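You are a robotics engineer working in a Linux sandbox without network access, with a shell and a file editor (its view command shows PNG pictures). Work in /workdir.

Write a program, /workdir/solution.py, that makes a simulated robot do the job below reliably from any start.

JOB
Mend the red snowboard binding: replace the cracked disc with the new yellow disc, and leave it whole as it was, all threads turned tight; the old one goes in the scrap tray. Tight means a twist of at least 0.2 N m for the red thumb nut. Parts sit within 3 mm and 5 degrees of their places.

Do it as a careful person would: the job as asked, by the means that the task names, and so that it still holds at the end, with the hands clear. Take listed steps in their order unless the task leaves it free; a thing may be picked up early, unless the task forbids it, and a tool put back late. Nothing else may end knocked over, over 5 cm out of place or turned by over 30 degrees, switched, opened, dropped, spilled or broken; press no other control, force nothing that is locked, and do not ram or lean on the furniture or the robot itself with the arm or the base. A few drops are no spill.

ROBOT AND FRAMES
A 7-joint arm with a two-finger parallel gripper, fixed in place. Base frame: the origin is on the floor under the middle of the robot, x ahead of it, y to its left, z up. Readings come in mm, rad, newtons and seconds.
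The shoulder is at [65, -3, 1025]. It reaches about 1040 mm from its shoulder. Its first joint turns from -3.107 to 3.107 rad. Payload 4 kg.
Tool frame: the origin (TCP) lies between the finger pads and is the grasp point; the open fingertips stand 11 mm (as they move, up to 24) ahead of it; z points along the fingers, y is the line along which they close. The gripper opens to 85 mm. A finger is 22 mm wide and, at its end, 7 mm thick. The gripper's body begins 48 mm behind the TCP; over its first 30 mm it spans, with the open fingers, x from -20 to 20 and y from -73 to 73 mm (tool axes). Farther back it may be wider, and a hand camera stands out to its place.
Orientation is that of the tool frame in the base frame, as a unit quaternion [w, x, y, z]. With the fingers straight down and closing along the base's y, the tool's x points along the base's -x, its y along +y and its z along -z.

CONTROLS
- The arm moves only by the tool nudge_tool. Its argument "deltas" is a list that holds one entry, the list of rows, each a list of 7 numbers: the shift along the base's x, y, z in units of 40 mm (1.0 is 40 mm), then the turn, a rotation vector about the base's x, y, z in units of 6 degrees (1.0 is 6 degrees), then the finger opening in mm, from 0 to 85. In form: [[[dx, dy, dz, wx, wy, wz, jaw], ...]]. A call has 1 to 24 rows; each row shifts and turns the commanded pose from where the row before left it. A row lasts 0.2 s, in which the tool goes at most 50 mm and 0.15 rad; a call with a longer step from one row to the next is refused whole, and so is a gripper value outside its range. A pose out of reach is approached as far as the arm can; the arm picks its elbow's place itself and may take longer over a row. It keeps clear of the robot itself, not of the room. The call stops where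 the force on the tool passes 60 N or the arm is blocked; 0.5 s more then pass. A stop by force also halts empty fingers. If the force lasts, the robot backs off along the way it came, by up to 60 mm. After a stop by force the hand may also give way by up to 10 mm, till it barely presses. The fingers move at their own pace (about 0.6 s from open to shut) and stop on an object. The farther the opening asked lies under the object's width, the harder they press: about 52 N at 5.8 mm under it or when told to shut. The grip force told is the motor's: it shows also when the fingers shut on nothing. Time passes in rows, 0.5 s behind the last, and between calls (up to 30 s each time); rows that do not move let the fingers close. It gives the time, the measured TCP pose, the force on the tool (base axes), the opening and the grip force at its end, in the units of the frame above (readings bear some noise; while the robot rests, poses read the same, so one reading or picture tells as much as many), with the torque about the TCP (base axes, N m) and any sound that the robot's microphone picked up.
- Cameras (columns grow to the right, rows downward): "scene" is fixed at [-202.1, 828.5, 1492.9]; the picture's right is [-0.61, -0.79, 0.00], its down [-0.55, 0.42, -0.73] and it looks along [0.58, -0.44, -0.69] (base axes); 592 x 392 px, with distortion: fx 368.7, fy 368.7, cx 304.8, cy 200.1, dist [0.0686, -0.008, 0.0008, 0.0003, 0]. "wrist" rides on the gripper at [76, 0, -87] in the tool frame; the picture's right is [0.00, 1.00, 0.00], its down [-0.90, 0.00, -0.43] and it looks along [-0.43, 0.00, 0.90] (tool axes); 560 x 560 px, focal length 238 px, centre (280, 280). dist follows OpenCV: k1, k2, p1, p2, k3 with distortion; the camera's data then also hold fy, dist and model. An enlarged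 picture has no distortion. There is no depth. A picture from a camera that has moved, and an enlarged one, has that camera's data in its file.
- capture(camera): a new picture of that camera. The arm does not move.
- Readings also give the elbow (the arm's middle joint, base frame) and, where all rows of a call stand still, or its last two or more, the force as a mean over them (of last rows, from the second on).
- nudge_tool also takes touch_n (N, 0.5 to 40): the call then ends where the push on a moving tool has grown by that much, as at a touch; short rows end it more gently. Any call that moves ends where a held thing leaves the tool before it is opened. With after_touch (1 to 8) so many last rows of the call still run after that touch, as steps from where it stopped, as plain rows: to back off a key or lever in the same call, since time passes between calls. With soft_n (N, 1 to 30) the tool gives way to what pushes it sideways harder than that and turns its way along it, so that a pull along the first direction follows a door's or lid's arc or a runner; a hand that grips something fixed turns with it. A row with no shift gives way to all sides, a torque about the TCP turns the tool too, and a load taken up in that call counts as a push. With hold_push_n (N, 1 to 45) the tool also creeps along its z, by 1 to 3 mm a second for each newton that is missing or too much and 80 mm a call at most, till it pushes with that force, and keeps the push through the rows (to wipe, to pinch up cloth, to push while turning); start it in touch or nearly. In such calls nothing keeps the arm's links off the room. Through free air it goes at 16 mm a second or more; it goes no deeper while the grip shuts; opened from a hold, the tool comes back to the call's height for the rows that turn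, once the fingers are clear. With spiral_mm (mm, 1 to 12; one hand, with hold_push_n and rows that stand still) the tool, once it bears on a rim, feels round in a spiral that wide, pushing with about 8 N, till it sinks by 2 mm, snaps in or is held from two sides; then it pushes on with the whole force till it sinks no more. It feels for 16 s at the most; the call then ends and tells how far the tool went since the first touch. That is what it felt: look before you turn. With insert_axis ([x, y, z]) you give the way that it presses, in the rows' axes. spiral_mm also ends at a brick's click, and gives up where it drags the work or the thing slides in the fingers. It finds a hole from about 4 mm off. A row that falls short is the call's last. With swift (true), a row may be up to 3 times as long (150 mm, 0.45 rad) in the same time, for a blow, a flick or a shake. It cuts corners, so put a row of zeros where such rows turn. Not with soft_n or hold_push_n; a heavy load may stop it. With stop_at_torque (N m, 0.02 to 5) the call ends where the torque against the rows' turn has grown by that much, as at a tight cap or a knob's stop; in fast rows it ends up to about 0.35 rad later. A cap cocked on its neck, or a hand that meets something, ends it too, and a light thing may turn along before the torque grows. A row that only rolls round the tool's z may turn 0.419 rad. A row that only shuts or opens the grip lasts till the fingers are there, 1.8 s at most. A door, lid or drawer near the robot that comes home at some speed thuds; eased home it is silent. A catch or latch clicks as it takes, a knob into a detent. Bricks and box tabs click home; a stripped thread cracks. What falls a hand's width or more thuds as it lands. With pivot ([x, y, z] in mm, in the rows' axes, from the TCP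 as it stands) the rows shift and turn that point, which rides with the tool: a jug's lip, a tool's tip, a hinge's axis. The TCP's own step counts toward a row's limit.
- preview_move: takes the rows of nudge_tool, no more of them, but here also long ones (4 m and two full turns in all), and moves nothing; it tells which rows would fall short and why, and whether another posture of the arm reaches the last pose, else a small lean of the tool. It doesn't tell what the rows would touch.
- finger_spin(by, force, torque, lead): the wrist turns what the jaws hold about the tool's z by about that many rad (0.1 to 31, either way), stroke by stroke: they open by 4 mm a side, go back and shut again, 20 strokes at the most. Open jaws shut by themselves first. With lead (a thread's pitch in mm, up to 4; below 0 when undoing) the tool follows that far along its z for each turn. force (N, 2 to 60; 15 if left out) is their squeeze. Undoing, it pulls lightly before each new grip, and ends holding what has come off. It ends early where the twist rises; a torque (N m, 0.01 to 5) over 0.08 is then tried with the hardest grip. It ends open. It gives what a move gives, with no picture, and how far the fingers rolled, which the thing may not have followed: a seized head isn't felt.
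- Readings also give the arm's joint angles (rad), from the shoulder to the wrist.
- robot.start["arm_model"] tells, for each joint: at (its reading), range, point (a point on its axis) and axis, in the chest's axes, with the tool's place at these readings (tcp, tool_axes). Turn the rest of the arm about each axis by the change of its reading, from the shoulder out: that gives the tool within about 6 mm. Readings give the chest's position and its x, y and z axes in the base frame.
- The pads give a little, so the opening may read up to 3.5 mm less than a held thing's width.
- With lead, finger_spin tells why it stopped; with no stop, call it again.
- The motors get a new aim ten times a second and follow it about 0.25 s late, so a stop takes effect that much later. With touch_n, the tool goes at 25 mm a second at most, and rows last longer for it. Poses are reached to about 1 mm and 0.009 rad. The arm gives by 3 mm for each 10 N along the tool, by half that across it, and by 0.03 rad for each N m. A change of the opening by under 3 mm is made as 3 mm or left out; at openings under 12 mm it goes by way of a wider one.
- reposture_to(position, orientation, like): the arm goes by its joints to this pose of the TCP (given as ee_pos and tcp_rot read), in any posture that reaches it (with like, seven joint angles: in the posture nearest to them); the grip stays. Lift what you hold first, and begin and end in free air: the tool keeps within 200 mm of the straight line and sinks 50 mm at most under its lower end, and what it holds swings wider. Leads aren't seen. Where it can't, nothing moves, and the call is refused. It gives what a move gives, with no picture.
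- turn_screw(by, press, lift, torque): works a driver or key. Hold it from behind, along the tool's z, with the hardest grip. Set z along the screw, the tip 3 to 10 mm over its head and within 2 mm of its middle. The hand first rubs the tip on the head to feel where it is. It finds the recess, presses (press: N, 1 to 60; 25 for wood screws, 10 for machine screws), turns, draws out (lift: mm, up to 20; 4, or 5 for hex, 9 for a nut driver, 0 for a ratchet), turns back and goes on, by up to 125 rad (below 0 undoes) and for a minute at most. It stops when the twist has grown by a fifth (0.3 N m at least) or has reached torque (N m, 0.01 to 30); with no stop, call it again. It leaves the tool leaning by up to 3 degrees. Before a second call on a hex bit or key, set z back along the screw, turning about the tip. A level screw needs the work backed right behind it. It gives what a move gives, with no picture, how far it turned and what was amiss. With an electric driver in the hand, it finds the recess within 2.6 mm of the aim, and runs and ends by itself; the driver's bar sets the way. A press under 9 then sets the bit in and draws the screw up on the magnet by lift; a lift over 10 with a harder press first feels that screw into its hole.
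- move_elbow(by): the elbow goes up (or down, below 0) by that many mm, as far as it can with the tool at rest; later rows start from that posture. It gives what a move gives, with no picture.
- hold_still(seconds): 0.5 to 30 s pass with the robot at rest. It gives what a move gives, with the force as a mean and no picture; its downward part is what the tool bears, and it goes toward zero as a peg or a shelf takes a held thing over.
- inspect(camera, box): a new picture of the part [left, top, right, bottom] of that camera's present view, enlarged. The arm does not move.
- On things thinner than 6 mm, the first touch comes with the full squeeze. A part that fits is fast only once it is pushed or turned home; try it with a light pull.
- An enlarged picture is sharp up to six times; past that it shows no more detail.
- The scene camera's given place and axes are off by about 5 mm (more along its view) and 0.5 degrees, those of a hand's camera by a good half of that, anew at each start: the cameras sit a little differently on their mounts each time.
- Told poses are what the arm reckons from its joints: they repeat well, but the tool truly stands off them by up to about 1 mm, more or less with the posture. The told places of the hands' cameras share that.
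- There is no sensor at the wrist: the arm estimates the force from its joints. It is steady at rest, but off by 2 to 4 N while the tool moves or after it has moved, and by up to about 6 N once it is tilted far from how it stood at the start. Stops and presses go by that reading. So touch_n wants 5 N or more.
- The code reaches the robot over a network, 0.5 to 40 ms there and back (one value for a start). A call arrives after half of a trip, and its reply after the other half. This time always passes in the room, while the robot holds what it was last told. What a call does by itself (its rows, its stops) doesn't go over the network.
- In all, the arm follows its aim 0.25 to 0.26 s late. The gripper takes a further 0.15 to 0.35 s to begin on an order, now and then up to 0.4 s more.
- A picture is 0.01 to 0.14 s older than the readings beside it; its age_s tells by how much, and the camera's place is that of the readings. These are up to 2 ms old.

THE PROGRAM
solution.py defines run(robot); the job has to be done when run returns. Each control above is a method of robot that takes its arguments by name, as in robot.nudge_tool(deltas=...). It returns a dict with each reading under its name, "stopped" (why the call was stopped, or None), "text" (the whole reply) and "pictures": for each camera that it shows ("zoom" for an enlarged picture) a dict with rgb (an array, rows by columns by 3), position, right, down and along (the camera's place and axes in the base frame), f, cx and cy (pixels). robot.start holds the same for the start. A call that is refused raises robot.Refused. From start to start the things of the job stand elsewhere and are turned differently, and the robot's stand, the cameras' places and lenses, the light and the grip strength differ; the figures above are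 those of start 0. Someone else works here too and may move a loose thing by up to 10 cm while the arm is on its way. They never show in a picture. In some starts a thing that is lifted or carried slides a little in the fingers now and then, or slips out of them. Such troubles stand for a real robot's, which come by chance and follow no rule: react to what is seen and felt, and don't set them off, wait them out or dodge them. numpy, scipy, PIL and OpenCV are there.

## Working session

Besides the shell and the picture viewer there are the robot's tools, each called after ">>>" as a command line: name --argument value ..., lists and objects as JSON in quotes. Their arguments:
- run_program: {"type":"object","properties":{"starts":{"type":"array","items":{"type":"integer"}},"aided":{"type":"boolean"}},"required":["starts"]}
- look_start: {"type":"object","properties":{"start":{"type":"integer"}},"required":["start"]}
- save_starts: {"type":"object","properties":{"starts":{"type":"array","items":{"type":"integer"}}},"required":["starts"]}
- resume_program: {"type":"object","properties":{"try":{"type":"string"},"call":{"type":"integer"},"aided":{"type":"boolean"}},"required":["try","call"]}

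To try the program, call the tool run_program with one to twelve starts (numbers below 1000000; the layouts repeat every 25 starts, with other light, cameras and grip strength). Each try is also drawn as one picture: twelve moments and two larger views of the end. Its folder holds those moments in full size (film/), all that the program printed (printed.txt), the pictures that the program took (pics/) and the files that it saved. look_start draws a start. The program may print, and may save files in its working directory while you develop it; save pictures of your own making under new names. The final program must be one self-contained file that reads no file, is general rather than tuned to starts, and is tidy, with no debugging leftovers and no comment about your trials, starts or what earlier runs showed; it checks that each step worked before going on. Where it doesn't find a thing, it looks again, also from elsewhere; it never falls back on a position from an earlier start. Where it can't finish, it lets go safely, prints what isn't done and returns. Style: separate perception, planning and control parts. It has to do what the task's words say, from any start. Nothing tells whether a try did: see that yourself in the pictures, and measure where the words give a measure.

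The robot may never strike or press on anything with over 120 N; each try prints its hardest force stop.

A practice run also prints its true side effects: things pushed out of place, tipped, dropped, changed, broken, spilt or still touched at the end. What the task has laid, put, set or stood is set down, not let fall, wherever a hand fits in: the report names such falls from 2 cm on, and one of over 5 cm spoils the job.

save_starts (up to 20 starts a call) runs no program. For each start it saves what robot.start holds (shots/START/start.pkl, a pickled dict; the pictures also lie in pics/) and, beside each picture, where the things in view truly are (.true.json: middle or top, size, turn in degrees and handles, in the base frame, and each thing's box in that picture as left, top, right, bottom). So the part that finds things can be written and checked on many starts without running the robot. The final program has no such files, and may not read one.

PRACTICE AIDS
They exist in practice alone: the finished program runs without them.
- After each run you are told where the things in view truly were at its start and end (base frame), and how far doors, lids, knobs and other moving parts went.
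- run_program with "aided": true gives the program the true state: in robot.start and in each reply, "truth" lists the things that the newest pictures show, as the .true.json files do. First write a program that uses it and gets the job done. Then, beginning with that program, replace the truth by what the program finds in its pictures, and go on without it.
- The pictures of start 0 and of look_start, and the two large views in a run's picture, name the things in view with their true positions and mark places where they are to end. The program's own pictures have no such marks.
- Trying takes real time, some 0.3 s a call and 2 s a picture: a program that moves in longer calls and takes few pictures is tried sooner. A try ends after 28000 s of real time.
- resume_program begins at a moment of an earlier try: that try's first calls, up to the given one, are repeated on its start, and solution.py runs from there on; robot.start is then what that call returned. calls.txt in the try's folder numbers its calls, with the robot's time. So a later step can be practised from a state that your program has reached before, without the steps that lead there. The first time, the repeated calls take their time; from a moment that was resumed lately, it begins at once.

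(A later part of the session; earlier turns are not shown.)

```bash
cd /workdir; cat src/cc_grips.py; cat dev/dbg.py; cat dev/brief.sh; ls runs/035_start22 runs/038_start223 | head -100
```

```text
# ================================================================ the parts and the ways to hold them

DOWNWARD = np.diag([1.0, -1.0, -1.0, 1.0])
Grip = namedtuple("Grip", "pose width opening cost")


def hand_pose(point, facing, tilt=0.0):
    """Fingers down with the camera's side toward `facing`, the tips swung that way by `tilt`."""
    return shift(*point) @ rot_z(facing) @ rot_y(-tilt) @ DOWNWARD


def swung(pose, width, opening, swings, cost=0):
    """A grip, also swung about the line along which the fingers close, and with the camera on the other side."""
    return [Grip(pose @ about((0, 0, 5), rot_y(swing)) @ rot_z(flip), width, opening, cost + abs(swing) + flip / 20)
            for swing in swings for flip in (0, 180)]


def low_grip(floor, facing, tilt, width, opening, cost=0, back=0):
    """A grip on something low, drawn `back` from its middle, with the pads' lowest corner at the height `floor`."""
    pose = hand_pose((0, 0, 0), facing, tilt) @ shift(np.clip(tilt / 2.5, -10, 10) - back, 0, -tip_reach(width))
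    lowest = apply(pose, [(x, 0, tip_reach(width)) for x in (-11, 11)])[:, 2].min()
    return Grip(raised(pose, floor - lowest), width, opening, cost + abs(tilt) + 2 * abs(back))


def carried_over(grips, turn):
    return [grip._replace(pose=turn @ grip.pose) for grip in grips]


def wall_grips(places, cost=0):
    """Grips from all round on a thin wall, at places given by a point, the wall's normal and its thickness."""
    grips = []
    for point, normal, width in places:
        across = shift(*point) @ rot_z(heading(normal) - 90) @ rot_x(np.degrees(np.arcsin(unit(normal)[2])))
        grips += [Grip(backed(across @ rot_y(swing) @ rot_z(flip), tip_reach(width) - 9), width, width + 15, cost)
                  for swing in range(0, 360, 8) for flip in (0, 180)]
    return grips


def strap_grips():
    return swung(hand_pose((STRAP_X, 0, 90), 90), 43.5, 62, (0, -15, 15, -30, 30, -45, 45))


def strap_wall_grips():
    def legs(x, y, z, up, width):
        return [((STRAP_X + edge * x, side * y, z), (0, side, up), width) for side in (1, -1) for edge in (1, -1)]

    crown = [((STRAP_X + x, 0, 89.3), (0, 0, 1), 10.5) for x in (-15, 15)]
    return (wall_grips(legs(5, 61.2, 50, 0.16, 5.5) + legs(5, SOCKET_Y, 33, 0, 3.6) + crown)
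            + wall_grips(legs(10, SOCKET_Y, 26, 0, 3.6), cost=12))


def highback_grips():
    grips = []
    for side in (1, -1):
        wing = shift(89.3, -36.7 * side, 112.6) @ spin((23.4 * side, -4.7, 0)) @ hand_pose((0, 0, 0), 62 * side)
        grips += swung(wing, 6, 30, (0, -8, 8, -16, 16, -30, 30, -45, 45), cost=1 - side)
    return grips


def highback_wall_grips():
    wings = [((x, side * y, z), (out, side, down), 5) for side in (1, -1)
             for x, y, z, out, down in ((52, 61.3, 50, 0.22, 0), (60.4, 59.2, 50, 0.4, 0), (66, 55.2, 58, 0.8, -0.06),
                                        (81, 46, 92, 1.45, -0.2))]
    tabs = [((HIGHBACK_X, side * SOCKET_Y, 33), (0, 1, 0), 3.6) for side in (1, -1)]
    return wall_grips(wings + tabs + [((102, 0, 125), (1, 0, -0.16), 5), ((90, 0, 45), (1, 0, -0.16), 5)])


def footbed_grips(places):
    return [grip for x, width, opening in places
            for grip in swung(hand_pose((x, 0, 34), 0), width, opening, (0, -15, 15, -30, 30, -45, 45))]


def baseplate_grips():
    return [grip for x in (STRAP_X, HIGHBACK_X) for side in (1, -1)
            for grip in swung(hand_pose((x, side * SOCKET_Y, 45), 0), 12.6, 26, (0, -15, 15))]


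def disc_grips(tilts=(0, 10, 20, 25, 30, 35, 40, 45, 50, -15, -30)):
    return ([low_grip(FLANGE_TOP + 0.6, facing, tilt, 30, 43) for facing in (0, 180) for tilt in tilts]
            + [low_grip(FLANGE_TOP - 0.9, facing, tilt, 80, 85, 20) for facing in (90, 270) for tilt in tilts])


def spare_disc_grips():
    spigot = [low_grip(0.6 - FLANGE_BOTTOM, facing, tilt, 76, 85)
              for facing in range(0, 360, 20) for tilt in (0, 25, 45, 55)]
    return disc_grips((56, 62, 68)) + carried_over(spigot, DOWNWARD)


def nut_grips(leans):
    return [low_grip(1.8, facing, tilt, 24, 34, back=back) for facing in range(0, 360, 10) for tilt, back in leans]


def spare_nut_grips():
    leaning = nut_grips([(12, 10), (-12, -10), (24, 9), (-24, -9), (36, 5), (-36, -5), (50, 2)])
    on_edge = [low_grip(-6, facing, tilt, 24, 34) for facing in (0, 180) for tilt in (0, 20, -20)]
    radial = [grip for turn in yaws(360, 10)
              for grip in carried_over(on_edge, raised(turn @ rot_y(90), NUT_HEIGHT / 2))]
    return leaning + radial + wall_grips([((0, 0, NUT_HEIGHT / 2), (0, 0, 1), NUT_HEIGHT)])


def rolling_grips(height, lift=0):
    """A grip on a nut with its middle at this height, swung step by step till the nut would drop on its next side."""
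    first = low_grip(1.8, 0, 55, 24, 34)
    return [first._replace(pose=raised(about((0, 0, height), rot_y(angle)) @ first.pose, lift))
            for angle in range(0, 81, 4)]


def presses(point):
    """Ways to set the shut fingers on a point."""
    return carried_over([low_grip(0, facing, tilt, 0, 0) for facing in range(0, 360, 15)
                         for tilt in (0, 10, 20, 30, 40, 50, 60, -15, -30)], shift(*point))


class Part:
    """A thing of the job, where it belongs, and what is known of it now."""

    def __init__(self, name, mesh, material, pose=HOME, grips=(), spare_grips=(), twins=(HOME,), park=None,
                 entry=0.0, slack=9.0, tip=(115, 80)):
        self.name, self.mesh, self.material = name, mesh, material
        self.grips = list(grips)                # those with which it can be fitted
        self.spare_grips = list(spare_grips)    # those that serve only to stand it up
        self.twins = list(twins)                # turns after which it looks the same
        self.home = HOME if pose is None else pose
        self.park = park        # where it waits while the binding is open
        self.entry = entry      # how high over its place it first meets what takes it
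        self.slack = slack      # how far it can slide down in the fingers and still be held
        self.tip = tip          # a tilt beyond which it is tipped to a lesser one, and left to right itself further
        self.pose = pose        # None while it has not been found
        self.fast = pose is not None
        self.sighting = None    # a grip, and how far a fit from there is off

    @property
    def middle(self):
        return apply(self.pose, self.mesh.middle)

    def height_over(self, goal):
        return self.middle[2] - apply(goal, self.mesh.middle)[2]

    def note(self, pose, last):
        """Of the poses that look like the one seen, take the nearest to the last, and in doubt the upright one."""
        self.pose = min((pose @ twin for twin in self.twins), key=lambda twin: apart(twin, last)[1] + tilt_of(twin) / 3)

    def gap(self, point, pose):
        """How near to a point the part comes in this pose, seen from above."""
        return np.linalg.norm((apply(pose, self.mesh.cloud) - point)[:, :2], axis=1).min()

    def is_at(self, goal, distance):
        """Whether no point of it is farther than that from where it would be in the pose `goal`."""
        return np.linalg.norm(apply(self.pose - goal, self.mesh.points), axis=1).max() < distance

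    def mistrust(self, failed):
        """Make the grips near one that has failed a later choice, most of all those from the same side."""
        for grips in (self.grips, self.spare_grips):
            for index, grip in enumerate(grips):
                near, alike = np.maximum(1 - np.array(apart(grip.pose, failed.pose)) / 30, 0)
                grips[index] = grip._replace(cost=grip.cost + near * (12 + 20 * alike))

    def is_over_home(self):
        """Whether it is in or just over its place."""
        return length((self.middle - apply(self.home, self.mesh.middle))[:2]) < 6 and tilt_of(self.pose) < 12


def edge_stands():
    """Where the highback can stand: on its rim, with its tabs hanging over an edge of the board."""
    return [shift(0, y, 0) @ rot_z(turn) @ shift(-54.2 - edge, 0, -35.5)
            for y, edge in ((-160, 98.5), (128, 109)) for turn in (0, 180)]


def thumb_nut(home, park):
    twins = [turn @ side for turn in yaws(360, 2) for side in (HOME, raised(DOWNWARD, NUT_HEIGHT))]
    return Part("thumb nut", nut_mesh(), RED, home, nut_grips([(0, 0), (0, 6), (0, -6)]), spare_nut_grips(), twins,
                park, entry=6, tip=(60, 48))


class Bench:
    """All that is known of the workplace."""

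    def __init__(self):
        self.board = Part("board", joined([(bench_mesh(), HOME), (studs_mesh(), HOME)]), DECK)
        self.baseplate = Part("baseplate", baseplate_mesh(), RED, grips=baseplate_grips())
        self.strap = Part("strap", strap_mesh(), RED, HOME, strap_grips(), strap_wall_grips(),
                          (HOME, about((STRAP_X, 0, 0), rot_z(180))), shift(105, -160, -18.2), entry=15, slack=28)
        self.highback = Part("highback", highback_mesh(), RED, HOME, highback_grips(), highback_wall_grips(),
                             park=edge_stands()[0], entry=15, slack=45)
        self.footbed = Part("footbed", footbed_mesh(), RED, HOME, footbed_grips([(10, 54, 74)]),
                            footbed_grips([(10, 54, 64), (66, 60, 70), (-57, 75, 85)]), park=shift(0, 135, -5),
                            entry=9, slack=28)
        self.nuts = [thumb_nut(shift(x, 0, BAR_TOP), shift(0, y, 0)) for x, y in ((STUD_X, -120), (-STUD_X, -185))]
        self.old_disc = Part("cracked disc", disc_mesh(BEIGE), BEIGE, HOME, disc_grips(), spare_disc_grips(), entry=23)
        self.new_disc = Part("yellow disc", disc_mesh(YELLOW), YELLOW, None, disc_grips(), spare_disc_grips(), entry=23)
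        self.tray = Part("scrap tray", tray_mesh(), PALE, None)
        self.binding = [self.baseplate, self.old_disc, *self.nuts, self.footbed, self.highback, self.strap]
        self.parts = [self.board, *self.binding, self.new_disc, self.tray]

    def neighbours(self, part):
        """The loose parts near a part, the nearest first."""
        loose = [other for other in (*self.nuts, self.strap, self.footbed) if other is not part and not other.fast]
        gaps = [other.gap(part.middle, other.pose) for other in loose]
        return [other for gap, other in ranked(gaps, loose) if gap < part.mesh.radius + 70]

    def bodies(self, *without):
        """The placed meshes of all parts but these."""
        return [(part.mesh, part.pose) for part in self.parts if part.pose is not None and part not in without]
# ---- debugging harness (never part of the final program)
import pickle, time, functools, traceback
np.set_printoptions(suppress=True, linewidth=200, precision=1)
LOG=open('log.txt','w')
DBG = dict(job=None, n=0, truth={}, depth=0, t0=time.time())
def pp(P): return 'None' if P is None else f"{P[:3,3].round(1)}{rotvec(P).round(1)}".replace('  ',' ')
def say(*a):
    j=DBG['job']; print(f"[{j.arm.reply['time_s']:.0f}]"+' '*DBG['depth'],*a,flush=True,file=LOG)
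def state():
    a=DBG['job'].arm; lean,fac=lean_and_facing(a.tool)
    return f"p={a.tool[:3,3]} l={lean[:2].round()} f={fac:.0f} F={a.force.round()} w={a.width}"
TN={'strap':'red strap','highback':'red highback','footbed':'red-striped footbed','thumb nut':'red thumb nut','cracked disc':'cracked disc','yellow disc':'yellow disc','scrap tray':'bind scrap','baseplate':'red baseplate'}
def true_of(part):
    a=DBG['job'].arm; out=[]
    for x in DBG['truth'] or []:
        if x['name'].startswith(TN.get(part.name,'?')):
            out.append((apply(inv(a.frame),x.get('centre',x.get('top'))),x))
    if not out or part.pose is None: return ''
    c,x=min(out,key=lambda o:length(o[0]-part.middle))
    return f"TRUTH-err {(part.middle-c).round(1)} dyaw {wrap(heading((a.frame@part.pose)[:3,0])-x.get('yaw',0),90):.1f} tilt {tilt_of(part.pose):.1f}/{x.get('tilt')}"
class Spy:
    def __init__(s,r): s.r=r; s.start=r.start; s.Refused=r.Refused
    def __getattr__(s,n):
        f=getattr(s.r,n)
        def g(**k):
            r=f(**k)
            if r.get('truth') and n in('capture','inspect'):
                t=r['truth']; DBG['truth']=t['things'] if isinstance(t,dict) else t
            if n=='move_elbow': say('move_elbow',k,np.degrees(r['joint angles']).round())
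            if n not in('capture','inspect','preview_move'):
                ex=[l[:130] for l in r['text'].split('\n') if l and not l.startswith(('time_s','ee_pos','tcp_rot','wrist_','grip_w','grasp_f','joint a','elbow','chest','truth','joints allow','mean force','stops so far'))]; ex=[l.split('; the commanded')[0].replace('changed by as much as was asked','touch') for l in ex]
                if ex and DBG['job']: print(f"[{r['time_s']:.0f}]"+' '*DBG['depth'],'  !',' | '.join(ex).replace('the force on the tool','F'),flush=True,file=LOG)
            return r
        return g
def overlay(views,bodies,name):
    ims=[]
    for v in views:
        im=np.ascontiguousarray((255*(np.clip(v.image[...,:3],0,255)/255)**.8).astype(np.uint8))
        cov=Cover(v,bodies+v.hand())
        if bodies:
            o=Outline(v,*bodies[0],cov)
            for q in o.pixels: cv2.circle(im,tuple(q.round().astype(int).tolist()),1,(0,255,0),-1)
        ims.append(im)
    cv2.imwrite(name+'.jpg',np.hstack(ims)[...,::-1],[cv2.IMWRITE_JPEG_QUALITY,80])
def dump(tag,views,mesh,pose,others,**extra):
    DBG['n']+=1; name=f"{DBG['n']:03d}_{tag}"; j=DBG['job']
    overlay(views,([(mesh,pose)] if pose is not None else [])+list(others),name)
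    pickle.dump(dict(views=[dict(pic=v.pic,pose=v.pose,tool=v.tool,jaw=v.jaw,balance=v.balance) for v in views],pose=pose,frame=j.arm.frame,post=j.reach.post,
        parts=[(p.name,p.pose) for p in j.bench.parts],truth=DBG['truth'],load=j.load and j.load.name,**extra),open(name+'.pkl','wb'))
    return name[:3]
_vi=View.__init__
def _v(s,picture,pose,balance=(1,1,1),tool=None,jaw=None): _vi(s,picture,pose,balance,tool,jaw); s.pic=picture; s.balance=balance; DBG['view']=s
View.__init__=_v
_fit=fit
def fit(*a,**k):
    r=_fit(*a,**k); DBG['fit']=(a[0],a[1],r[0],a[3],r[1],a[2]); return r
_rec=recognise
def recognise(views,mesh,material,others,point,*a,**k):
    t=time.time(); r=_rec(views,mesh,material,others,point,*a,**k); say('recognise',dump('rec',views,mesh,r[0],others,point=point,material=material),np.round(point),pp(r[0]),round(r[1],2),f'{time.time()-t:.0f}s'); return r
_fih=find_in_hand
def find_in_hand(view,mesh,pose,others):
    r=_fih(view,mesh,pose,others); d=inv(view.tool)@r[0]@inv(pose)@view.tool
    say('in-hand',dump('hand',[view],mesh,r[0],others,start=pose),'moved',pp(d),round(r[1],2)); return r
_spots=spots
def spots(view,mesh,material,others,*a,**k):
    r=_spots(view,mesh,material,others,*a,**k)
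    if DBG['job'] and not DBG.get('quiet'): say('spots',dump('spots',[view],mesh,None,[],material=material),[p.round().tolist() for p in r])
    return r
def trace(cls,name,after=None,before=True):
    if not hasattr(cls,name): return
    f=getattr(cls,name)
    @functools.wraps(f)
    def g(s,*a,**k):
        if before: say(name,*[x.name for x in a if isinstance(x,Part)])
        DBG['depth']+=1
        try: r=f(s,*a,**k)
        except Exception as e:
            DBG['depth']-=1
            if not getattr(e,'said',0): say('EXC in',name,repr(e),state()); e.said=1
            raise
        DBG['depth']-=1
        if after: after(s,r,*a)
        return r
    setattr(cls,name,g)
def _conf(s,r,part,*a):
    if 'fit' in DBG and part.pose is not None:
        v,m,p,o,ag,p0=DBG['fit']; say('confirm',part.name,dump('conf',v,m,p,o,start=p0),r,round(ag,2),'moved',np.round(apart(p,p0,m.middle),1),pp(p),true_of(part))
def _cal(s,r,*a):
    v,m,p,o,ag,p0=DBG['fit']; say('calibrate',dump('cal',v,m,HOME,o),pp(p),round(ag,2),'post',s.reach.post.round(),'z',s.arm.frame[2,3].round(2),true_of(s.bench.baseplate))
trace(Worker,'calibrate',_cal,False); trace(Worker,'confirm',_conf,False)
trace(Worker,'search',lambda s,r,p,*a:say('found',pp(p.pose),true_of(p))); trace(Worker,'bring')
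trace(Worker,'take',lambda s,r,p,t:say('take',r,'cost',round(t.cost),state(),'goal',pp(t.goal)),False)
trace(Worker,'sight_load',lambda s,r:say('  load',pp(s.load.pose),true_of(s.load)),False)
trace(Worker,'let_go',lambda s,r,*a:say('let go',state()),False)
for n in ('press','is_held_down','tighten','feel'): trace(Arm,n,lambda s,r,*a,n=n:say(n,np.round(r,1) if n=='feel' else r,state()),False)
def _tr(s,r,*a):
    sag=s.reach.elbow_sag(s.tool,apply(inv(s.frame),s.reply['elbow']))
    if sag>20: say('sag',round(sag),np.degrees(s.reply['joint angles']).round(),state())
trace(Arm,'travel',_tr,False)
trace(Worker,'find_tray',lambda s,r:say('tray',pp(s.bench.tray.pose),true_of(s.bench.tray)))
trace(Worker,'lower_into',lambda s,r,*a:say('lower_into',r,state()),False)
_ji=Job.__init__
def _j(s,robot): _ji(s,robot); DBG['job']=s
Job.__init__=_j
_run=run
def run(robot):
    try: _run(Spy(robot))
    except Exception: traceback.print_exc(); traceback.print_exc(file=LOG)
    print('real',round(time.time()-DBG['t0']),'cpu',round(time.process_time()))
for n in ('lift','set_down'): trace(Worker,n,lambda s,r,*a,n=n:r or say(n,'FAILED',state()),False)
for n in ('start_thread','screw_on','seat','click_home'): trace(Job,n,lambda s,r,*a,n=n:say(n,r if r else 'FAILED'),False)
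trace(Job,'measure_baseplate',lambda s,r:say('baseplate',pp(s.bench.baseplate.pose)),False)
trace(Worker,'put_aside'); trace(Worker,'make_room')
trace(Part,'mistrust',lambda s,r,g:say('MISSED',s.name,g.width,DBG.get('shut')),False)
trace(Arm,'set_jaw',lambda s,r,o:DBG.update(shut=s.width) if o==0 else 0,False)
_so=Planner.stopover
def _s(s,part,goals):
    t=time.time(); r=_so(s,part,goals); say('STOPOVER',part.name,pp(part.pose),'->',r and (pp(r.goal),pp(r.grip.pose),round(r.cost)),f'{time.time()-t:.0f}s'); return r
Planner.stopover=_s
trace(Arm,'untangle',lambda s,r:say('UNTANGLED',np.degrees(s.reply['joint angles']).round(),state()),False)
trace(Arm,'can_travel',lambda s,r,c:r or say('CANNOT TRAVEL',np.degrees(s.reply['joint angles']).round(),state(),pp(c[-1])),False)
trace(Worker,'drag',lambda s,r,p:say('DRAGGED',pp(p.pose),true_of(p))); trace(Job,'turn_over')
#!/bin/bash
# brief.sh run : the unusual lines of each log
for d in $(ls -dv /workdir/runs/$1_start*); do echo "== $(basename $d) $(tail -1 $d/log.txt | cut -c1-8) $(head -c 300 $d/printed.txt | tr '\n' ' ')"
python3 - $d <<'P'
import sys,re
L=open(sys.argv[1]+'/log.txt').read().split('\n')
for l in L:
    odd=re.search(r'EXC|DRAGGED|turn_over|rolled|move_elbow|UNTANGLED|CANNOT|FAILED|MISSED|make_room|STOPOVER|put_aside|False|Error|INJECT|search (?!yellow)|left the tool|thud|crack\b|blocked|force',l) and 'is_held_down' not in l
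    m=re.search(r'in-hand \d+ moved \[(.*?)\]\[(.*?)\] ([\d.]+)',l)
    if m: odd=max(abs(float(x)) for x in m[1].split())>2.5 or max(abs(float(x)) for x in m[2].split())>3 or float(m[3])<.62
    m=re.search(r'confirm.* True ([\d.]+) moved \[(.*?)\]',l)
    if m: odd=float(m[1])<.76 or float(m[2].split()[0])>3
    if odd: print(re.sub(' +',' ',l)[:190])
P
done
runs/035_start22:
001_spots.jpg
001_spots.pkl
002_rec.jpg
002_rec.pkl
003_cal.jpg
003_cal.pkl
004_cal.jpg
004_cal.pkl
005_spots.jpg
005_spots.pkl
006_rec.jpg
006_rec.pkl
007_spots.jpg
007_spots.pkl
008_rec.jpg
008_rec.pkl
009_hand.jpg
009_hand.pkl
010_hand.jpg
010_hand.pkl
011_hand.jpg
011_hand.pkl
012_conf.jpg
012_conf.pkl
013_hand.jpg
013_hand.pkl
014_hand.jpg
014_hand.pkl
015_spots.jpg
015_spots.pkl
016_rec.jpg
016_rec.pkl
017_rec.jpg
017_rec.pkl
018_rec.jpg
018_rec.pkl
019_conf.jpg
019_conf.pkl
020_spots.jpg
020_spots.pkl
021_rec.jpg
021_rec.pkl
022_rec.jpg
022_rec.pkl
023_rec.jpg
023_rec.pkl
024_conf.jpg
024_conf.pkl
025_spots.jpg
025_spots.pkl
026_rec.jpg
026_rec.pkl
027_rec.jpg
027_rec.pkl
028_rec.jpg
028_rec.pkl
calls.txt
film
film.png
log.txt
pics
printed.txt
solution.py

runs/038_start223:
001_spots.jpg
001_spots.pkl
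002_rec.jpg
002_rec.pkl
003_cal.jpg
003_cal.pkl
004_cal.jpg
004_cal.pkl
005_spots.jpg
005_spots.pkl
006_rec.jpg
006_rec.pkl
007_spots.jpg
007_spots.pkl
008_rec.jpg
008_rec.pkl
009_hand.jpg
009_hand.pkl
010_hand.jpg
010_hand.pkl
011_hand.jpg
011_hand.pkl
012_hand.jpg
012_hand.pkl
013_conf.jpg
013_conf.pkl
014_hand.jpg
014_hand.pkl
015_hand.jpg
015_hand.pkl
016_spots.jpg
016_spots.pkl
017_rec.jpg
017_rec.pkl
```

```bash
cd /workdir; cat runs/035_start22/log.txt | cut -c1-220 | sed -n 1,200p | tail -50; sed -n 80,95p runs/035_start22/calls.txt | cut -c1-150; echo; cat runs/038_start223/log.txt | cut -c1-220 | tail -60
```

```text
[82]    in-hand 010 moved [-0.1 -0. -0.1][ 0.1 0.2 -0. ] 0.95
[82]     load [-0.4 -0.1 18.6][0.2 0.1 0. ] TRUTH-err [ 0.5  0.2 -0.6] dyaw 0.1 tilt 0.2/0
[87]    in-hand 011 moved [-0.2 0. -0.2][0.1 0.1 0.1] 0.95
[87]     load [ 104.8 -159.8  12.7][ 0.2 -0.2 -0. ] TRUTH-err [-0.4  0.5 -0.7] dyaw 0.1 tilt 0.3/0
[89]   feel 0.7 p=[  70.3 -159.8   78.6] l=[ 0. -1.] f=90 F=[ 0.  0. -0.] w=43.5
[91]      ! stopped in row 4: F touch
[91]   feel 6.3 p=[  70.1 -159.8   71.6] l=[ 0. -1.] f=90 F=[ 0.  1. -0.] w=43.5
[93]   let go p=[  69.2 -160.   116.1] l=[ 0. -1.] f=90 F=[-0.  1. -1.] w=62.1
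[94]   confirm strap 012 True 0.95 moved [0.3 0.3] [ 105.1 -159.5 -18.2][0.2 0.1 0.2] TRUTH-err [-0.5  0.1 -1.4] dyaw 0.3 tilt 0.2/0
[94] bring highback
[105]   feel 1.0 p=[ 89.  -36.2 111.8] l=[23. -5.] f=62 F=[ 0.  1. -0.] w=30.0
[107]  take True cost 10 p=[ 89.  -36.9 112. ] l=[23. -5.] f=62 F=[ 1. -1.  0.] w=6.0 goal [-152.7 -160.  -35.5][0. 0. 0.]
[108]   in-hand 013 moved [-0.3 0.  0.2][0.1 0. 0. ] 0.93
[110]     ! heard: pop
[111]    in-hand 014 moved [-0. -0.1 0. ][-0.1 -0.1 0.1] 0.93
[111]     load [ 0.  0.7 18.6][-0.1 -0.1 -0.2] TRUTH-err [-0.1  0.6 -0.2] dyaw -0.1 tilt 0.1/0
[114]      ! stopped in row 12: the held thing left the tool
[114]   EXC in travel Slipped() p=[ -47.8 -179.1  172.3] l=[23. -4.] f=62 F=[ 1.  1. -1.] w=0.0
[117]  let go p=[ -51.4 -196.2  214.4] l=[23. -4.] f=62 F=[-0.  0. -1.] w=30.0
[117]  search highback
[121]   spots 015 [[21.0, -151.0, -10.0], [249.0, -160.0, -10.0], [315.0, 126.0, -10.0]]
[130]   recognise 016 [  18. -151.    5.] [ 110.4 -168.7 -64.6][ -0.1 -0.1 170.3] 0.16 7s
[130]   recognise 017 [  18. -151.    5.] [ -63.2 -146.5  83.7][-2.4 80.7 -2.8] 0.89 9s
[130]   recognise 018 [  18. -151.    5.] [ -63.2 -146.5  83.7][-2.4 80.7 -2.8] 0.89 5s
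[130]  found [ -63.2 -146.5  83.7][-2.4 80.7 -2.8] TRUTH-err [-0.   0.7  0.5] dyaw -19.0 tilt 80.7/81
[130]  STOPOVER highback [ -63.2 -146.5  83.7][-2.4 80.7 -2.8] -> ('[-12.7 -32.9 83.3][ 60.9 64.6 -76.1]', '[ 24.2 -62.5 36.8][141.8  0. 110.8]', 3) 8s
[130]  make_room highback
[130]   bring strap
[165]     confirm strap 019 False 0.28 moved [21.5 21.7] [ 84.6 -183.8 -18.2][ 0.2 -0. -21.5] TRUTH-err [-202.7    3.3   53.6] dyaw 4.3 tilt 0.2/79
[165]     search strap
[175]      spots 020 [[251.0, -160.0, -10.0], [309.0, 127.0, -10.0]]
[184]       move_elbow {'by': 87.39389300594516} [ 10.  61. -22.  55. -35.  45.  83.]
[188]      recognise 021 [ 251. -160.  -10.] [ 289.2 -166.9 -121.4][ -0.  -0. -14.4] 0.14 7s
[188]      recognise 022 [ 251. -160.  -10.] [ 320. -165.9 -61.9][-109.9  4.6 138.2] 0.77 8s
[188]      recognise 023 [ 251. -160.  -10.] [ 320. -165.9 -61.9][-109.9  4.6 138.2] 0.77 5s
[188]     found [ 335.7 -166.8  5.9][ -3.2 -77.  -3.6] TRUTH-err [0.3 1.1 0.4] dyaw 0.8 tilt 77.0/79
[188]    take False cost 12 p=[ 156.5 -224.7  149.3] l=[ 28. -42.] f=34 F=[-1.  2. -2.] w=85.2 goal [-97.2 20. -50.2][0. 0. 0.]
[188]    STOPOVER strap [ 335.7 -166.8  5.9][ -3.2 -77.  -3.6] -> None 3s
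[188]    make_room strap
[188]    drag strap
[222]     confirm strap 024 False 0.69 moved [0.5 0.5] [ 335.9 -167.1  5.4][ -3. -76.6 -3.5] TRUTH-err [0.3 1.1 0.4] dyaw 0.8 tilt 77.0/79
[222]     search strap
[224]      spots 025 [[251.0, -161.0, -10.0], [304.0, 127.0, -10.0]]
[228]       move_elbow {'by': 64.28672753980878} [ 67.  64.  24.  54.  34.  43. -83.]
[236]       move_elbow {'by': 88.4287288117192} [ 10.  61. -23.  55. -34.  45.  82.]
[240]      recognise 026 [ 251. -161.  -10.] [ 224.2 -150.1 -131. ][ 0.1  0.1 167.2] 0.15 7s
[240]      recognise 027 [ 251. -161.  -10.] [ 335.9 -167.   4.6][ -3.2 -76.9 -3.5] 0.77 9s
[240]      recognise 028 [ 251. -161.  -10.] [ 335.9 -166.9  4.5][ -3.2 -76.8 -3.5] 0.77 6s
[240]     found [ 335.9 -166.9  4.5][ -3.2 -76.8 -3.5] TRUTH-err [ 0.5  0.8 -0.9] dyaw 1.1 tilt 76.9/79
[240]    EXC in drag Trouble('the strap lies where the hand cannot take it') p=[ 156.  -225.   148.7] l=[ 28. -42.] f=34 F=[ 0.  2. -2.] w=85.2
80 107.9 s inspect
81 110.2 s nudge_tool
82 110.9 s nudge_tool
83 110.9 s inspect
84 111.4 s preview_move
85 114.5 s nudge_tool
86 115.6 s nudge_tool
87 116.9 s nudge_tool
88 117.0 s preview_move
89 120.3 s nudge_tool
90 121.0 s nudge_tool
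91 121.0 s capture
92 121.7 s preview_move
93 124.5 s nudge_tool
94 125.2 s nudge_tool
95 125.2 s inspect

[789]      recognise 073 [245. -97. -10.] [ 337.4 -144.   4.5][ 7.4 -76.2 11.6] 0.76 9s
[789]      recognise 074 [245. -97. -10.] [ 337.4 -144.   4.5][ 7.5 -76.2 11.6] 0.76 6s
[789]     found [ 337.4 -144.   4.5][ 7.4 -76.2 11.6] 
[831]     feel 0.8 p=[267.8 -99.8   1.5] l=[ 4. -7.] f=21 F=[-1. -0.  1.] w=21.8
[833]    take True cost 10 p=[267.7 -99.7   1.5] l=[ 4. -7.] f=21 F=[-1. -0.  0.] w=6.2 goal [ 14.5 189.  39.2][ 47.4 -65.9 61.7]
[835]      in-hand 075 moved [-5.2 0.3 1. ][-3.8 6.1 0.7] 0.56
[835]       load [ 331.2 -147.4  24.4][ 4.9 -83.1 11.9] 
[848]      move_elbow {'by': 39.84147446882906} [ 56.  40. -24.  95.  13.  51.  45.]
[850]      in-hand 076 moved [-1.5 -0.4 2.5][-0.9 -0.8 -0.8] 0.57
[850]       load [ 12.3 189.  68.5][ 47.1 -65.8 63.3] 
[860]     feel 1.2 p=[-58.5 157.   47.9] l=[4. 5.] f=81 F=[ 1. -0. -0.] w=6.2
[861]     feel 1.2 p=[-57.8 157.   35.2] l=[4. 5.] f=81 F=[0. 1. 3.] w=6.2
[862]      in-hand 077 moved [-5.  0.2 7.7][-3. -2.4 -2.2] 0.58
[862]       load [ 11.6 187.1 28.7][ 45.1 -66.1 66.6] 
[871]     feel 1.6 p=[-56.3 160.4  57.3] l=[7. 8.] f=79 F=[ 1.  1. -2.] w=6.2
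[873]     feel 0.8 p=[-55.9 160.7  42.7] l=[7. 8.] f=79 F=[2. 0. 1.] w=6.2
[873]      in-hand 078 moved [-1.  3.  8.5][-3.5 0.9 0.5] 0.66
[873]       load [ 16.4 186.8 29.6][ 45.1 -69.3 62.8] 
[883]     feel 1.9 p=[-57.6 160.5  66.1] l=[ 6. 11.] f=80 F=[ 1.  2. -1.] w=6.2
[884]     feel 1.7 p=[-57.9 161.1  51.8] l=[ 6. 11.] f=80 F=[0. 2. 1.] w=6.2
[885]      in-hand 079 moved [3.2 0.2 1.5][-0.6 -0.2 1.5] 0.81
[885]       load [ 14.5 189.9 32.8][ 45.8 -66.3 61.1] 
[888]     let go p=[-49.1 155.9  96.1] l=[ 6. 11.] f=80 F=[ 1. -0. -1.] w=21.8
[889]     confirm strap 080 False 0.32 moved [21.2  4.8] [ 2.4 210.3 39.3][ 50.5 -64.5 65.7] 
[893]     confirm strap 081 False 0.55 moved [19.8  3.3] [ 3.6 208.3 38.1][ 49.5 -64.2 64.3] 
[893]     search strap
[896]      spots 082 [[-26.0, 125.0, -10.0], [275.0, 149.0, -10.0]]
[905]      recognise 083 [-24. 125.   5.] [-27.5 94.6 -68.1][  0.   0.1 -106.3] 0.27 8s
[905]      recognise 084 [-24. 125.   5.] [ 3.9 207.4 37.9][ 50.7 -64.7 62.9] 0.58 7s
[905]      recognise 085 [-24. 125.   5.] [ 3.9 207.4 37.9][ 50.8 -64.7 62.9] 0.58 6s
[943]       move_elbow {'by': 82.79711838308452} [ 25.  45. -20.  80. -48.  43.  98.]
[946]      recognise 086 [275. 149. -10.] [341.  91.4 31.2][ -0.  0. -124.] 0.15 7s
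[946]      recognise 087 [275. 149. -10.] [244.7 203.2 102.5][ -20.6  76.9 -135. ] 0.18 8s
[946]      recognise 088 [275. 149. -10.] [300.5 224.9 129.5][65.7 1.8 37.6] 0.18 6s
[980]      spots 089 [[-5.0, 120.0, -10.0], [278.0, 147.0, -10.0]]
[988]      sag 20 [ 94.  35.  43.  88. -21.  62. -36.] p=[  9.3 111.  160.7] l=[-3. -5.] f=-32 F=[ 1.  1. -0.] w=85.0
[989]      recognise 090 [ -8. 123.   5.] [ -6. 160.4 -69. ][ 0. -0.1 83.5] 0.26 8s
[989]      recognise 091 [ -8. 123.   5.] [ 3.9 207.3 38. ][ 50.8 -64.9 62.9] 0.56 5s
[989]      recognise 092 [ -8. 123.   5.] [ -0.3 192.8 -29.9][ 68.9 54. -86.4] 0.56 6s
[1022]      spots 093 [[-21.0, 133.0, -10.0], [336.0, 381.0, -10.0], [274.0, 154.0, -10.0]]
[1027]      sag 24 [104.  70.  44.  37.   4.  51. -64.] p=[226.9 399.8 151.7] l=[-10. -50.] f=-11 F=[-4. -2. -1.] w=85.0
[1031]      recognise 094 [336. 381. -10.] [310.7 310.4  6.3][ -0.  -0. -54.1] 0.04 8s
[1031]      recognise 095 [336. 381. -10.] [365. 287.5 23.6][ 73.4 -96.7 -60.6] 0.13 9s
[1031]      recognise 096 [336. 381. -10.] [249.4 371.8 45.5][49.9 60.2 75.5] 0.08 7s
[1064]      spots 097 [[-15.0, 112.0, -10.0], [327.0, 361.0, -10.0], [268.0, 146.0, -10.0]]
[1067]       move_elbow {'by': 27.561916784383584} [ 99.  68.  25.  42.  28.  47. -76.]
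[1073]      recognise 098 [327. 361. -10.] [343.2 378.9 -52. ][ 0.1 0.1 96.6] 0.07 7s
[1073]      recognise 099 [327. 361. -10.] [378.1 331.9  3.1][-87.4 -50.  36. ] 0.17 8s
[1073]      recognise 100 [327. 361. -10.] [300.8 395.2 -44.8][80.3 34.5 46.2] 0.14 6s
[1105]      spots 101 [[273.0, 136.0, -10.0], [333.0, 335.0, -10.0]]
[1118]      recognise 102 [333. 335. -10.] [328.3 380.1 -51.8][-0. -0. 92.8] 0.07 7s
[1118]      recognise 103 [333. 335. -10.] [376.5 361.1 26.2][-87.2 -76.2 49.3] 0.16 9s
[1118]      recognise 104 [333. 335. -10.] [253.3 384.6 43.2][59.3 48.6 64.4] 0.09 7s
[1154]      spots 105 [[-16.0, 152.0, -10.0]]
[1160]      UNTANGLED [28. 16.  0. 76. -1. 26.  1.] p=[ 199.2 -276.6  498.5] l=[-18. -59.] f=-17 F=[-4. -2. -1.] w=85.0
[1163]      spots 106 [[267.0, 162.0, -10.0]]
[1170]      spots 107 [[336.0, 320.0, -10.0]]
[1178]      spots 108 []
[1178]      make_room strap
[1178]     EXC in search Trouble('the strap is nowhere to be found') p=[  -6.8 -394.3  248.3] l=[-12. -17.] f=-35 F=[-2.  2. -1.] w=85.0
```

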